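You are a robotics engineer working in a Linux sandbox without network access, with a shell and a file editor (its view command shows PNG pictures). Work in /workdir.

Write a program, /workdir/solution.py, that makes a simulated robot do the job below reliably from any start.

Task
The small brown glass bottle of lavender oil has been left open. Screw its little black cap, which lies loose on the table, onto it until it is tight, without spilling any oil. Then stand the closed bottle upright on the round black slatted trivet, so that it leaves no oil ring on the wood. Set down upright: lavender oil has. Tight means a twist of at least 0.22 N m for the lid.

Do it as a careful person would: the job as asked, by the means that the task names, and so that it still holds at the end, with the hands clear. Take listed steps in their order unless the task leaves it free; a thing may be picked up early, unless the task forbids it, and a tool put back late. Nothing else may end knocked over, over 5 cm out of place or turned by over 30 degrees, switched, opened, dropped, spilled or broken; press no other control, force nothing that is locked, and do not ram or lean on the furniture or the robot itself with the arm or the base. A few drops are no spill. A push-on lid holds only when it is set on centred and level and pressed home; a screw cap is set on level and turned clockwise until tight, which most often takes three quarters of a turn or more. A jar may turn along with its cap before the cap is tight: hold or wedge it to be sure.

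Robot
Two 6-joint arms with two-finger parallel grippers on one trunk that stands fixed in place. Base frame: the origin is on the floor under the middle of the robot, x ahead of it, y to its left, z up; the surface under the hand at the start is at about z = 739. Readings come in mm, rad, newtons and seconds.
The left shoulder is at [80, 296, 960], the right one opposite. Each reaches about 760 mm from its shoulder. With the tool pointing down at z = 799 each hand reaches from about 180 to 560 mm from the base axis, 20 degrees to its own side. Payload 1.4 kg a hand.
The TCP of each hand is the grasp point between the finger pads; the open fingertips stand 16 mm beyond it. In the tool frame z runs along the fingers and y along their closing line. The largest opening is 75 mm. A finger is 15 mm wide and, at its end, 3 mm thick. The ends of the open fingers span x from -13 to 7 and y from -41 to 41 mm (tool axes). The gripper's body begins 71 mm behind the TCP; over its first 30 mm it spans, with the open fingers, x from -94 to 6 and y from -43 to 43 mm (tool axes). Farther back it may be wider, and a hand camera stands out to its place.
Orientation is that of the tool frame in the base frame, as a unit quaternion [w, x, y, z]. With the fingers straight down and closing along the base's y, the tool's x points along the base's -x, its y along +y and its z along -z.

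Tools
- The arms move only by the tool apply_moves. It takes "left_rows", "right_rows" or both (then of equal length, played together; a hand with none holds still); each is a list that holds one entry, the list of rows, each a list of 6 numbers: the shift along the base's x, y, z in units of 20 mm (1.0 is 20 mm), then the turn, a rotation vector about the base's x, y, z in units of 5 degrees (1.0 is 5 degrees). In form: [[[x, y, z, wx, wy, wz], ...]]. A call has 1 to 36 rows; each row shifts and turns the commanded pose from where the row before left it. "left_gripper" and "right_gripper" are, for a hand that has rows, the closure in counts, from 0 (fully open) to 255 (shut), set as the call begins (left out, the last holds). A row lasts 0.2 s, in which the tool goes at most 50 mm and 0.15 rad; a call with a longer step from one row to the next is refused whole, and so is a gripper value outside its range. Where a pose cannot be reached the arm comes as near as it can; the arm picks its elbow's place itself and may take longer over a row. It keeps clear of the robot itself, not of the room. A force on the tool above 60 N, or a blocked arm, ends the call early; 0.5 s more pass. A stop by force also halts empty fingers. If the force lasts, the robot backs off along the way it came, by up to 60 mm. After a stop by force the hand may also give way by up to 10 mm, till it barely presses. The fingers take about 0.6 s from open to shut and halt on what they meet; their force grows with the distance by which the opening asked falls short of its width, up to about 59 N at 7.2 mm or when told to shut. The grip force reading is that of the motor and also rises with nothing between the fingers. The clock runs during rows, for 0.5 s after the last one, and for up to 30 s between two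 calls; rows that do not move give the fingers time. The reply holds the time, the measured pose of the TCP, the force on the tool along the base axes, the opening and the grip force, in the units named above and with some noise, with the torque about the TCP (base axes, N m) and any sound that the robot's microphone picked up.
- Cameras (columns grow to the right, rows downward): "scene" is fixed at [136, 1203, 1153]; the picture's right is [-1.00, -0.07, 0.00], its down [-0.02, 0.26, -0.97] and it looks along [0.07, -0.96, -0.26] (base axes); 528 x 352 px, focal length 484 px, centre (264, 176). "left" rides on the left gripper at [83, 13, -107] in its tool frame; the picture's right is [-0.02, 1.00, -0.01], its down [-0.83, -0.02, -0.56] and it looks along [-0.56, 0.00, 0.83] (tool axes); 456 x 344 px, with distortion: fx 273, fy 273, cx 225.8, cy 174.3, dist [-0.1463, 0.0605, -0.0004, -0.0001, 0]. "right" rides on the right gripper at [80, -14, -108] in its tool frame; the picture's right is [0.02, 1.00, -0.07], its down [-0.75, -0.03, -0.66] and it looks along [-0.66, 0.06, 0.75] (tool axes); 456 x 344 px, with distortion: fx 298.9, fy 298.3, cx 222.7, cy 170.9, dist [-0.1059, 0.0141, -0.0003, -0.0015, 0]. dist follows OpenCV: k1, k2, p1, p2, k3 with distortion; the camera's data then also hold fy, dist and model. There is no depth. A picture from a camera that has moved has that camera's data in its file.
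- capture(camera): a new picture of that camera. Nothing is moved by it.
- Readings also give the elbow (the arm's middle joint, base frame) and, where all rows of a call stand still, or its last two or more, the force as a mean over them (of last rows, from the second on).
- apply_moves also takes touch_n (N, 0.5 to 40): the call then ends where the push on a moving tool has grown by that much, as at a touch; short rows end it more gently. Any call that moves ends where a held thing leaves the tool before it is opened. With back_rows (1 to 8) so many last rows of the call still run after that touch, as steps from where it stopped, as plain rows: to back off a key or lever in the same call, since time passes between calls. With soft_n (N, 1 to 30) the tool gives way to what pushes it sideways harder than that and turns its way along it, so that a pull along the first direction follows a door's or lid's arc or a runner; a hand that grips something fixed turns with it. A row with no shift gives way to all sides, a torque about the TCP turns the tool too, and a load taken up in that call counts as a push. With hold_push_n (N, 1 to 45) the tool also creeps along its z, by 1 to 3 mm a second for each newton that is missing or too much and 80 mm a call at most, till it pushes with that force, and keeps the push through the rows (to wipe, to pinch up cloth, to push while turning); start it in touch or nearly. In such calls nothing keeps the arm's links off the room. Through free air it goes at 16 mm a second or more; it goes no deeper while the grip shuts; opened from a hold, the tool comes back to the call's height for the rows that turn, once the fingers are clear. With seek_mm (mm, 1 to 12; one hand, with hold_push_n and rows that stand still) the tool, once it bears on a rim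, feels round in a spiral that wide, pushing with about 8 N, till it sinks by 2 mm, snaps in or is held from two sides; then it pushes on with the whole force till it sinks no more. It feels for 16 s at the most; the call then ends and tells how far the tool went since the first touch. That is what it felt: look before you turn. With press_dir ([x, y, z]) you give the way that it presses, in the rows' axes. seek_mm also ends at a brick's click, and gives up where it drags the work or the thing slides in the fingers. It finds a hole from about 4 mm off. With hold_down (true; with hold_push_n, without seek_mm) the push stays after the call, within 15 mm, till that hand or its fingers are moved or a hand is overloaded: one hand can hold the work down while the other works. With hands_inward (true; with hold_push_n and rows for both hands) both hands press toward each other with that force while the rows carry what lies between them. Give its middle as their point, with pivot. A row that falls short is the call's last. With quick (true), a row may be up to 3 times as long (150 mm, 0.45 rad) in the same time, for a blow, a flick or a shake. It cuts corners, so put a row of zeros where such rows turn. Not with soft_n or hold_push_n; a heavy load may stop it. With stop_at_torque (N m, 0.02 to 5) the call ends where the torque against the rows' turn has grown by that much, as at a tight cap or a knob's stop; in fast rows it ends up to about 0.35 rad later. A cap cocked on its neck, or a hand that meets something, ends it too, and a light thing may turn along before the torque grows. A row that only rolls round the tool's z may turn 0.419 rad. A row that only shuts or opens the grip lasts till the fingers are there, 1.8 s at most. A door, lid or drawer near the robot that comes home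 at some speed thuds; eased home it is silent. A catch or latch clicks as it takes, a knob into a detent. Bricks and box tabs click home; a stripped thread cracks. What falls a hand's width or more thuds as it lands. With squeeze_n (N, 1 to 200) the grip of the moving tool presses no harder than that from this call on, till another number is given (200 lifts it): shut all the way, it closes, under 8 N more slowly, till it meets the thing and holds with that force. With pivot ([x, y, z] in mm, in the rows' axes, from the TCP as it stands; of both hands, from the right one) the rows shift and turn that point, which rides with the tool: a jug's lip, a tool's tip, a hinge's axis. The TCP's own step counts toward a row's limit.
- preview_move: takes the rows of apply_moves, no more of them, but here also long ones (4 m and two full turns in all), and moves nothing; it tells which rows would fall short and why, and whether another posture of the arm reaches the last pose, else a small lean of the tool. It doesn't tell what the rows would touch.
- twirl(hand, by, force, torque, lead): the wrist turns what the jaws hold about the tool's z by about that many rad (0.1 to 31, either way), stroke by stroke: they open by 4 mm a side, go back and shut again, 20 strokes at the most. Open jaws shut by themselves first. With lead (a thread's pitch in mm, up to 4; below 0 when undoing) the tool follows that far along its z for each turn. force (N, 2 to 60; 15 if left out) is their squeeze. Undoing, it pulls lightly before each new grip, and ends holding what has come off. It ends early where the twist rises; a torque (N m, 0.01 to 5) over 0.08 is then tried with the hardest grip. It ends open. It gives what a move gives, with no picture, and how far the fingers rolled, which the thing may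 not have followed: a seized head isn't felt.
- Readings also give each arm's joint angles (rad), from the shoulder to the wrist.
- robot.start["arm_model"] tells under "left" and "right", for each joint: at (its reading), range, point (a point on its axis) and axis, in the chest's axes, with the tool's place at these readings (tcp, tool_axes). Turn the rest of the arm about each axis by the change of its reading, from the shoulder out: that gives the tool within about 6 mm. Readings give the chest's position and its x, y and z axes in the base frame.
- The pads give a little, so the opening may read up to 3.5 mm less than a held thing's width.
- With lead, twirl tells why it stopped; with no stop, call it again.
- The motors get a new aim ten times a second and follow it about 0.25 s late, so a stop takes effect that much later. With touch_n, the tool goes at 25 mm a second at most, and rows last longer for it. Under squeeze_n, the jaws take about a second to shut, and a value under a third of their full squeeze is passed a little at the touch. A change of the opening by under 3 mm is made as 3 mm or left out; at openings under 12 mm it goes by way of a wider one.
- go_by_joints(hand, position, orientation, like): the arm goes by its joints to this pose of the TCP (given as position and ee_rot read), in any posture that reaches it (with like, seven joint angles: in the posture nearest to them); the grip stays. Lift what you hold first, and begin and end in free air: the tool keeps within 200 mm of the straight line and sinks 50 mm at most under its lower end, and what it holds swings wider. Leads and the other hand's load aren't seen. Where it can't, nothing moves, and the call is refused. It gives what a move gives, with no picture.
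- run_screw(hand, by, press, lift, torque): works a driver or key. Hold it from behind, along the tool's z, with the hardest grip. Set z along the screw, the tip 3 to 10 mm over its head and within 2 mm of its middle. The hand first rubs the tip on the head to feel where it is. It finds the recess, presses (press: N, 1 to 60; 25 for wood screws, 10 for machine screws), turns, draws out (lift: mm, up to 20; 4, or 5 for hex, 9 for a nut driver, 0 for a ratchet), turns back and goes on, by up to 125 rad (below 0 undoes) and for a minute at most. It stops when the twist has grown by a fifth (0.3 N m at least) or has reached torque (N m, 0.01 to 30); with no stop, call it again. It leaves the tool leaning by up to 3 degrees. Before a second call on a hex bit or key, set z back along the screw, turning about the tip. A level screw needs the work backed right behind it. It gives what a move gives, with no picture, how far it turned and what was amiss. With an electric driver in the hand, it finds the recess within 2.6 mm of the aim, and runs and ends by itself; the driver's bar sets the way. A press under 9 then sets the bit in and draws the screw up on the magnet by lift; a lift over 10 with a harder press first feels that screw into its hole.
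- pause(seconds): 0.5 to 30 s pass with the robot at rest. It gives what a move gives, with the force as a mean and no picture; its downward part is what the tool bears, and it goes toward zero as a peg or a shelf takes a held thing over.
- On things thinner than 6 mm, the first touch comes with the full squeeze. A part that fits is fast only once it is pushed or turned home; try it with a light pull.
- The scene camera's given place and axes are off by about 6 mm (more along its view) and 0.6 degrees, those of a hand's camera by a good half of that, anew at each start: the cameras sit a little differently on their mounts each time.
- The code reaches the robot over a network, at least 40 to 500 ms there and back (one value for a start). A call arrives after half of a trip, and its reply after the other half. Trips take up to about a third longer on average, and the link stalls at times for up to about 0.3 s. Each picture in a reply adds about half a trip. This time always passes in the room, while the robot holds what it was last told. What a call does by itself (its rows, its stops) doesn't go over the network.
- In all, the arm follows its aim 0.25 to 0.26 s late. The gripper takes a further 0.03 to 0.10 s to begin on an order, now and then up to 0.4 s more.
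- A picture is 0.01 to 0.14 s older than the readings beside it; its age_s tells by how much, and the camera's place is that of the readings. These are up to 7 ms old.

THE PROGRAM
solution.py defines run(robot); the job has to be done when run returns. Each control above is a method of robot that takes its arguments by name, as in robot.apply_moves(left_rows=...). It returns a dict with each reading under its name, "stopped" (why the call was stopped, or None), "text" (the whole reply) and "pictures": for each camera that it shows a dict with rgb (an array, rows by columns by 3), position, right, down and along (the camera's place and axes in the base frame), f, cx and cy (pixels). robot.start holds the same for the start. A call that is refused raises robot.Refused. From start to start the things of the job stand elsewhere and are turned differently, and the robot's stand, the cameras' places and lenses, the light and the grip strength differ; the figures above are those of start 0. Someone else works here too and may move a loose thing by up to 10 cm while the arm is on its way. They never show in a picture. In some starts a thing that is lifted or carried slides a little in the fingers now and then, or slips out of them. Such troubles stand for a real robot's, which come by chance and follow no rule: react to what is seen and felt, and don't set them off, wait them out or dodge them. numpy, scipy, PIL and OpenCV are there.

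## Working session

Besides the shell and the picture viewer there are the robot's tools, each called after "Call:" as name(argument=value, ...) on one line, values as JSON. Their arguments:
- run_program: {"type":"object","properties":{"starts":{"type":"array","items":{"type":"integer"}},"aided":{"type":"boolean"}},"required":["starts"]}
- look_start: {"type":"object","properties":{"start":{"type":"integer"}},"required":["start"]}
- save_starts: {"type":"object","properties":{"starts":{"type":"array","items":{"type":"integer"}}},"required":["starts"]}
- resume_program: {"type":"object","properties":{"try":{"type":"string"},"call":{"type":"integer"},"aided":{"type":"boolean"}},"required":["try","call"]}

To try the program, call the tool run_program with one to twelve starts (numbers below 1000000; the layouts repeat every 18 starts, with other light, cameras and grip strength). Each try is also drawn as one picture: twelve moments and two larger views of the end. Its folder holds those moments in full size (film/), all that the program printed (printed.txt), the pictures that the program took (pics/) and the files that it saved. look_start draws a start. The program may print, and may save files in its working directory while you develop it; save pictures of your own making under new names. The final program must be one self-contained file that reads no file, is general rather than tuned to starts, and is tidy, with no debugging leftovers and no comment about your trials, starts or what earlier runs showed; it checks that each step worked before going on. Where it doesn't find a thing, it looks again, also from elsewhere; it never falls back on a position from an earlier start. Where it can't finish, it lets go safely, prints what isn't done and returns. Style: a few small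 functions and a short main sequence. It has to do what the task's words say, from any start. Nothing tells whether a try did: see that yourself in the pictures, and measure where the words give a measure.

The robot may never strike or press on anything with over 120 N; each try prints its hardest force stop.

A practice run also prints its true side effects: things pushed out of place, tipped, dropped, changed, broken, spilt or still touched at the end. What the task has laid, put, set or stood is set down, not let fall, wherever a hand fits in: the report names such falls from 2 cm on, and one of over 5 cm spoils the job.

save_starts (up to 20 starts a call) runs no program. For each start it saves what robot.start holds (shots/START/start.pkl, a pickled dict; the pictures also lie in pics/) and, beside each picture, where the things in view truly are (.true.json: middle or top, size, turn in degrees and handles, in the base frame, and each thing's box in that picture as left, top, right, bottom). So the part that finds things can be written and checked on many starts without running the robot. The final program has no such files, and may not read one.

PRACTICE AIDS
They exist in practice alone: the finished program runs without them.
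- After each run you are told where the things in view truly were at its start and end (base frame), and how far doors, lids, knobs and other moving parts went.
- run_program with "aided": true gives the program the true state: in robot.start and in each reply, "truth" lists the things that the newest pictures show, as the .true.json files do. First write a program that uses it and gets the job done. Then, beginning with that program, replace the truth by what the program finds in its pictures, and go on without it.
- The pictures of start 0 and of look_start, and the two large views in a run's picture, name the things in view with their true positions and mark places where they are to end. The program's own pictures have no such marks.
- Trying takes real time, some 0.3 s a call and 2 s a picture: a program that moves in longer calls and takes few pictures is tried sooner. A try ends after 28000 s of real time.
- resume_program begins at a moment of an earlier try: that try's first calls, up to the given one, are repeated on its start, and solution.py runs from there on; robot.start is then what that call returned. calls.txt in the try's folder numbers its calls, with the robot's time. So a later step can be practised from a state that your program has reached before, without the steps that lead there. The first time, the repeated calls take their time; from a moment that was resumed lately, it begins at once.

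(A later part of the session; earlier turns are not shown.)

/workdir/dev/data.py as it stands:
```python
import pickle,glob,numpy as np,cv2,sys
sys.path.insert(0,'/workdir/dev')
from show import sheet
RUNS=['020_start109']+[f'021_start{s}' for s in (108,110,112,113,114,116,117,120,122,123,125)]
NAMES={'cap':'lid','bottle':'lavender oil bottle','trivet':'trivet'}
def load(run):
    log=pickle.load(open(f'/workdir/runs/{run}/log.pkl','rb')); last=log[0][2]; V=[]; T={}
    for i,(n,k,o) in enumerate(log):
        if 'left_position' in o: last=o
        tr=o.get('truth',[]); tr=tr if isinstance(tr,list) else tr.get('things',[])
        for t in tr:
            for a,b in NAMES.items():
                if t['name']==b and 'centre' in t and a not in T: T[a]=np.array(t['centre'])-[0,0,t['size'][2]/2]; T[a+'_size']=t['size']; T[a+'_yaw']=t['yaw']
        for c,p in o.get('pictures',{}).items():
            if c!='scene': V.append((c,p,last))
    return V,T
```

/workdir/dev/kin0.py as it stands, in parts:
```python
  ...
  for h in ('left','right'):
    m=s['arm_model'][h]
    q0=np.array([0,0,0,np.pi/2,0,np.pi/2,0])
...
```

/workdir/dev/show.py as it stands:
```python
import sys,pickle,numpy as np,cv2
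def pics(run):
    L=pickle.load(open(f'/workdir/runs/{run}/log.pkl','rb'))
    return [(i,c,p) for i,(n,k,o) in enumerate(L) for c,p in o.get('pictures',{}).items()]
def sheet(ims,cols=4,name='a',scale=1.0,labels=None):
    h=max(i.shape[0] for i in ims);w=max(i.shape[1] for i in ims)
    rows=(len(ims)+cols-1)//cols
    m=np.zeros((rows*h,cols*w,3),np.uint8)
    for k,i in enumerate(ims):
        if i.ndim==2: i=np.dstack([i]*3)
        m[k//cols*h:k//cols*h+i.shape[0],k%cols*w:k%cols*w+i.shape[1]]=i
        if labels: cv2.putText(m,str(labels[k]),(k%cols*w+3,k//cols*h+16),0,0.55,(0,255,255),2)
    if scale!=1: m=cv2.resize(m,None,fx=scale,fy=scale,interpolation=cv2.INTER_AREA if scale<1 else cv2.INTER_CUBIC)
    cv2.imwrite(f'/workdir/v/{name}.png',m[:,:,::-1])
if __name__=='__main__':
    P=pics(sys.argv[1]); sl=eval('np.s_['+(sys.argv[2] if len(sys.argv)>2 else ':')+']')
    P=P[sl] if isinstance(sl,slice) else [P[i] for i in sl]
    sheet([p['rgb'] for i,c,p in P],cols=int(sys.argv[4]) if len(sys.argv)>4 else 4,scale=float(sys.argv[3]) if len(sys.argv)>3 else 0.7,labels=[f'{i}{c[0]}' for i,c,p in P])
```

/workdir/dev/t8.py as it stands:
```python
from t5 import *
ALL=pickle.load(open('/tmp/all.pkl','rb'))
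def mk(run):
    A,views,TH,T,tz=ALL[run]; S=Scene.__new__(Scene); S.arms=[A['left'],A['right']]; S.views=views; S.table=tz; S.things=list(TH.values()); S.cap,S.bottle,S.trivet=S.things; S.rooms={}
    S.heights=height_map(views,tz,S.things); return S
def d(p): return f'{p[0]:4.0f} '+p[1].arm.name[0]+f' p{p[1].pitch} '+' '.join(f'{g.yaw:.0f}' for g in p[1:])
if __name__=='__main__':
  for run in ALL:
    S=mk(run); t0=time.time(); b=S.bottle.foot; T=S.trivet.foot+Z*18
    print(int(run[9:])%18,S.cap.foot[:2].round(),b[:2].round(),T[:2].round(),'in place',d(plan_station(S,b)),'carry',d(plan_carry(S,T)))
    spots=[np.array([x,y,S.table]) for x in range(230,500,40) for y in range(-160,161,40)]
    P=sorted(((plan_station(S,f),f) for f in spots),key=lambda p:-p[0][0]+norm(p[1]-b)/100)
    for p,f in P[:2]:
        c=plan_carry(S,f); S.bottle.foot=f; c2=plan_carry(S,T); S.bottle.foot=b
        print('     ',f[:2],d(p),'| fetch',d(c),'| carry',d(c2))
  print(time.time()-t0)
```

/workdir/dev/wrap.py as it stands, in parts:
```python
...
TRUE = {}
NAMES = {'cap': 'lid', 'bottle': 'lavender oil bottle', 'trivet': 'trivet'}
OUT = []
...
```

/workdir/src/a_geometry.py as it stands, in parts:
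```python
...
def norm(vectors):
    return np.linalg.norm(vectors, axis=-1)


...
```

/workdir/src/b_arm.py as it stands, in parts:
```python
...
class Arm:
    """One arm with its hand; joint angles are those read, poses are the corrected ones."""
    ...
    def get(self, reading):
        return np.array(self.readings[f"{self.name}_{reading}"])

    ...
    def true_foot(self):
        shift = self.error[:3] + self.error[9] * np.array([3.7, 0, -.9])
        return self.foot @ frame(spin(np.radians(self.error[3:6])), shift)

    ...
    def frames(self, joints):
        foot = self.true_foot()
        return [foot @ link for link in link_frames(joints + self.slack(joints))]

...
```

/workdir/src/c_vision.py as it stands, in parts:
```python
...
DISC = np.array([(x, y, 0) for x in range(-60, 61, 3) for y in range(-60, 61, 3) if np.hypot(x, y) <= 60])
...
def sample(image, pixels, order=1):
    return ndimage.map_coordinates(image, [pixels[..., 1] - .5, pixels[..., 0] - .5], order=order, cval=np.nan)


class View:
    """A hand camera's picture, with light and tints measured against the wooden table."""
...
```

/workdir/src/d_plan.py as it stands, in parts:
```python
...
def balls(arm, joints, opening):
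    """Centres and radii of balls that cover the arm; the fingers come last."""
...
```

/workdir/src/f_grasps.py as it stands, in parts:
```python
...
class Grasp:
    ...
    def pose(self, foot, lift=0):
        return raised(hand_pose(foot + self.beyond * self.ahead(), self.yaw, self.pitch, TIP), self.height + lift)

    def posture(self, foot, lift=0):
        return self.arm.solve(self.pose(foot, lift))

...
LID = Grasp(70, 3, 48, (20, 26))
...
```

```bash
cd /workdir/dev && cat > t9.py <<'E'
from t5 import *
from t8 import *
import json
for s in (17,35,53,71,89):
    for f in glob.glob(f'/workdir/shots/{s}/**/*.true.json',recursive=True):
        J=json.load(open(f)); J=J if isinstance(J,list) else J.get('things',J)
        print(s,f[-20:],[(t['name'],t.get('centre')) for t in J if t['name'] in ('lid','lavender oil bottle')])
S=mk('021_start125'); print(ALL['021_start125'][3]); L,R=S.arms; print(L.error,R.error,L.true_foot()[:3,3],norm((S.cap.foot-L.true_foot()[:3,3])[:2]))
np.set_printoptions(precision=2)
for p in (120,125,130,133,135,138,140):
    d=S.cap.foot-L.foot[:3,3]; g=replace(LID,arm=L,pitch=p,yaw=np.degrees(np.arctan2(d[1],d[0])),height=12)
    q=g.posture(S.cap.foot); c,r=balls(L,q,48); print(p,q,(c[:,2]-r-S.table).min(),(c[17,2]-S.table),(L.frames(q)[-1]-g.pose(S.cap.foot))[:3,3])
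st=pickle.load(open('/workdir/shots/17/start.pkl','rb')); print([j['range'] for j in st['arm_model']['left']['joints']] if 'joints' in st['arm_model']['left'] else st['arm_model']['left'])
E
python3 t9.py; python3 show.py 021_start125 '[0,2,4,6,7,8,14,15]' 0.8 4
```

```text
17 /000_scene.true.json [('lavender oil bottle', [585.0, 78.0, 783.0])]
17 /000_right.true.json [('lavender oil bottle', [585.0, 78.0, 783.0])]
17 s/000_left.true.json [('lavender oil bottle', [585.0, 78.0, 783.0])]
35 /000_scene.true.json [('lavender oil bottle', [585.0, 78.0, 783.0])]
35 /000_right.true.json [('lavender oil bottle', [585.0, 78.0, 783.0])]
35 s/000_left.true.json [('lavender oil bottle', [585.0, 78.0, 783.0])]
53 /000_scene.true.json [('lavender oil bottle', [585.0, 78.0, 783.0])]
53 /000_right.true.json [('lavender oil bottle', [585.0, 78.0, 783.0])]
53 s/000_left.true.json [('lavender oil bottle', [585.0, 78.0, 783.0])]
71 /000_scene.true.json [('lavender oil bottle', [585.0, 78.0, 783.0])]
71 /000_right.true.json [('lavender oil bottle', [585.0, 78.0, 783.0])]
71 s/000_left.true.json [('lavender oil bottle', [585.0, 78.0, 783.0])]
89 /000_scene.true.json [('lavender oil bottle', [585.0, 78.0, 783.0])]
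89 /000_right.true.json [('lavender oil bottle', [585.0, 78.0, 783.0])]
89 s/000_left.true.json [('lavender oil bottle', [585.0, 78.0, 783.0])]
{'bottle': array([585.,  78., 743.]), 'bottle_size': [32.0, 32.0, 80.0], 'bottle_yaw': -174.0, 'trivet': array([ 572. , -341. ,  743.5]), 'trivet_size': [187.0, 187.0, 17.0], 'trivet_yaw': -37.0, 'cap': array([681.,  22., 743.]), 'cap_size': [24.0, 24.0, 18.0], 'cap_yaw': -50.0}
[-0.5  0.7 -2.2 -0.1 -1.2  0.   0.1  0.4 -0.  -2.9  0.1  1.1  0.6  0.3 -1.8  3.2 -2.6  0.1  0.1  0.1] [ 0.5 -0.7 -2.5 -0.1 -1.  -0.  -0.2  1.  -0.7  2.4  0.5 -1.4  0.7  0.3  2.2 -1.5 -2.9  0.1  0.3 -0. ] [ 48.7 300.7 960.5] 693.7434796542966
120 [-0.41  1.53 -1.33  1.96 -0.01 -3.15] -5.384763906339572 66.56164217189757 [-233.63  101.87  -12.63]
125 [-0.41  1.55 -1.33  2.03 -0.01 -3.15] -3.615207774416035 56.11709059311818 [-252.26  110.01  -10.03]
130 [-0.41  1.56 -1.33  2.11 -0.   -3.15] -0.8742431645829356 46.24942873411396 [-270.14  117.83   -6.44]
133 [-0.41  1.57 -1.33  2.15 -0.   -3.15] 1.2405041898620084 40.64945572531872 [-280.46  122.34   -3.81]
135 [-0.41  1.58 -1.33  2.18 -0.   -3.15] 2.8454364533002945 37.061946804902846 [-287.16  125.26   -1.86]
138 [-0.41  1.59 -1.33  2.22 -0.   -3.15] 5.5425133964336055 31.912245854455023 [-296.91  129.53    1.36]
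140 [-0.41  1.6  -1.33  2.25 -0.   -3.15] 7.531094308887418 28.640200271652702 [-303.21  132.28    3.69]
{'at': [-0.52604, 0.08325, 0.0, 1.75109, 1.30306, 1.57917, -0.52168], 'range': [[-2.58309, 3.01942], [-1.53589, 2.05949], [0.0, 0.0], [0.03491, 3.05433], [-1.53589, 1.53589], [0.03491, 3.10669], [-2.05949, 2.05949]], 'point': [[60.0, 300.0, -40.9], [77.3, 310.0, 0.0], [77.3, 310.0, 0.0], [96.3, 321.0, 263.1], [314.4, 447.6, 257.2], [348.8, 467.7, 183.4], [314.6, 448.2, 147.9]], 'axis': [[0.0, 0.0, -1.0], [-0.5021, 0.8648, 0.0], [0.0, 0.0, 0.0], [-0.5021, 0.8648, 0.0], [-0.5021, 0.8648, 0.0], [0.8648, 0.5021, 0.0042], [0.0005, -0.0093, 1.0]], 'slides': [False, False, False, False, False, False, False], 'tcp': [270.5, 449.2, 16.9], 'tool_axes': [[-1.0, -0.0044, 0.0005], [-0.0044, 0.9999, 0.0093], [-0.0005, 0.0093, -1.0]]}
```

View /workdir/v/a.png

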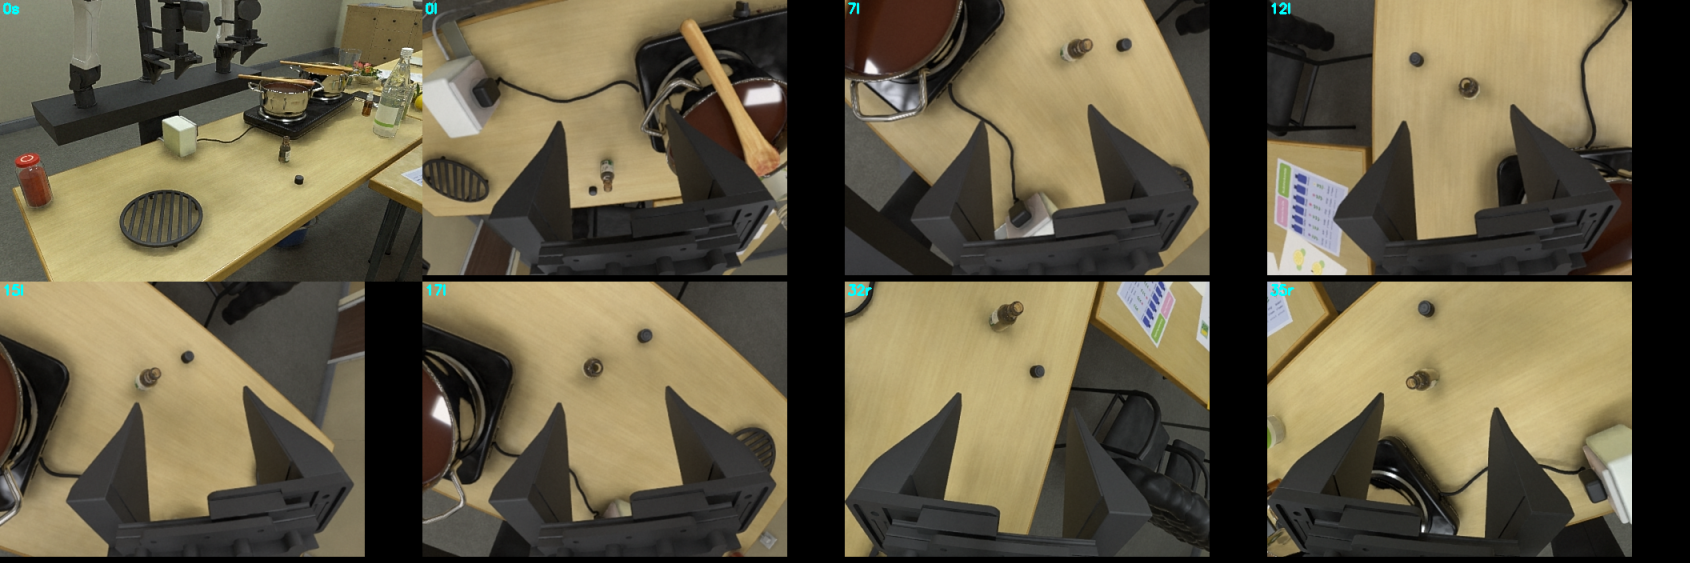

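```bash
cd /workdir/dev && cat > t9.py <<'E'
from t5 import *
from t8 import *
S=mk('021_start125'); L,R=S.arms
np.set_printoptions(precision=2)
for A in (L,R):
 for p in (130,133,135,137,139,141,143):
    d=S.cap.foot-A.foot[:3,3]; g=replace(LID,arm=A,pitch=p,yaw=180+np.degrees(np.arctan2(d[1],d[0])),height=14)
    q=g.posture(S.cap.foot); c,r=balls(A,q,48); print(p,q,(c[:,2]-r-S.table).min().round(),(c[17,2]-S.table).round(),(A.frames(q)[-1]-g.pose(S.cap.foot))[:3,3])
E
python3 t9.py
```

```text
130 [-0.41  1.55 -1.33  0.71 -0.01 -0.02] 7.0 54.0 [-18.9    8.22  -0.72]
133 [-0.41  1.56 -1.33  0.65 -0.01 -0.02] 7.0 46.0 [-8.32  3.62 -0.17]
135 [-0.41  1.57 -1.33  0.6  -0.01 -0.02] 7.0 41.0 [-1.51  0.66  0.02]
137 [-0.41  1.44 -1.04  0.41 -0.01 -0.02] 6.0 35.0 [ 0.05 -0.02  0.04]
139 [-0.41  1.38 -0.89  0.29 -0.01 -0.02] 6.0 30.0 [ 0.05 -0.02  0.04]
141 [-0.41  1.34 -0.79  0.18 -0.01 -0.02] 5.0 24.0 [ 0.04 -0.02  0.04]
143 [-0.41  1.31 -0.7   0.09 -0.01 -0.02] -1.0 18.0 [ 0.04 -0.02  0.04]
130 [ 0.49  1.52 -1.32  0.63 -0.01  0.04] 6.0 54.0 [-20.64 -10.94  -1.13]
133 [ 0.49  1.54 -1.32  0.56 -0.01  0.04] 7.0 46.0 [-10.38  -5.5   -0.44]
135 [ 0.49  1.55 -1.32  0.52 -0.01  0.04] 7.0 41.0 [-3.77 -2.   -0.16]
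137 [ 0.49  1.45 -1.1   0.36 -0.01  0.04] 6.0 35.0 [-0.08 -0.04 -0.07]
139 [ 0.49  1.37 -0.92  0.22 -0.01  0.04] 6.0 30.0 [-0.08 -0.04 -0.07]
141 [ 0.49  1.33 -0.81  0.12 -0.01  0.04] 5.0 24.0 [-0.07 -0.03 -0.07]
143 [ 0.49  1.3  -0.72  0.02 -0.01  0.04] -1.0 18.0 [-0.07 -0.03 -0.07]
```

```bash
cd /workdir/dev && python3 - <<'E'
from show import *
ims=[]
for r in ('022_start110','023_start109','023_start112','023_start114','023_start117'):
    P=pics(r); ims+=[P[-1][2]['rgb'][0:200,110:340]]
for r in ('022_start110','023_start109','023_start112','023_start114','023_start117'):
    P=pics(r); ims+=[P[-2][2]['rgb'][0:200,110:340]]
sheet(ims,cols=5,scale=1.4)
E
```

```text
(no output)
```

View /workdir/v/a.png

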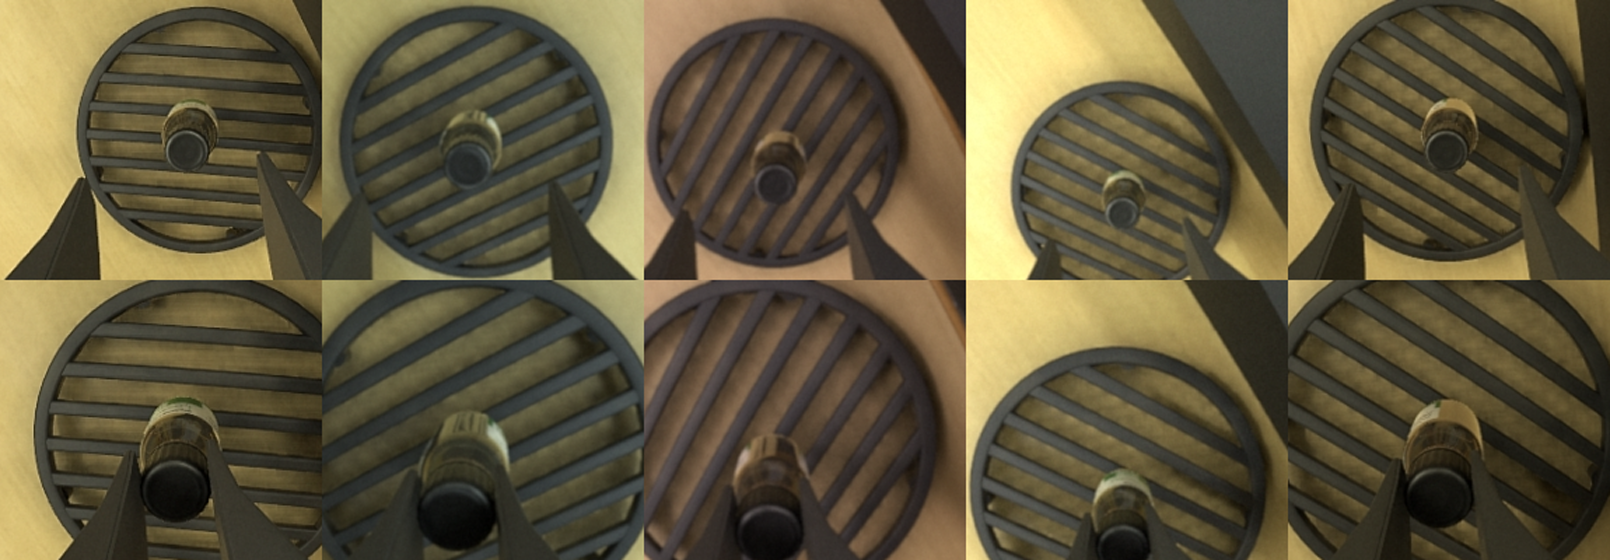

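```bash
cd /workdir/dev && cat > t9.py <<'E'
from t5 import *
np.set_printoptions(precision=2)
for r,(u,v),rad in (('022_start110',(187,152),15),('023_start109',(467-322,165),15),('023_start112',(775-644,185),14),('023_start114',(1124-966,211),12),('023_start117',(1446-1288,151),15)):
    V,T=load(r); c,p,o=V[-1]; view=View(Arm(None,dict(o),c),p); px=np.array([u/1.4+110,v/1.4]); disc=DISC[:,:2]/60*rad*.8
    def f(q): return sample(view.yellow,q+disc).mean()
    offs=[np.array([a,b]) for a in range(-45,46,2) for b in range(-60,20,2) if np.hypot(a,b)>25 and np.hypot(a,b+15)<50]
    print(r,round(f(px),2),np.percentile([f(px+d) for d in offs],[0,5,50]))
E
python3 t9.py
```

```text
022_start110 0.32 [0.67 0.69 0.73]
023_start109 0.08 [0.46 0.52 0.58]
023_start112 0.01 [0.57 0.6  0.69]
023_start114 0.23 [0.58 0.6  0.68]
023_start117 0.41 [0.72 0.74 0.8 ]
```

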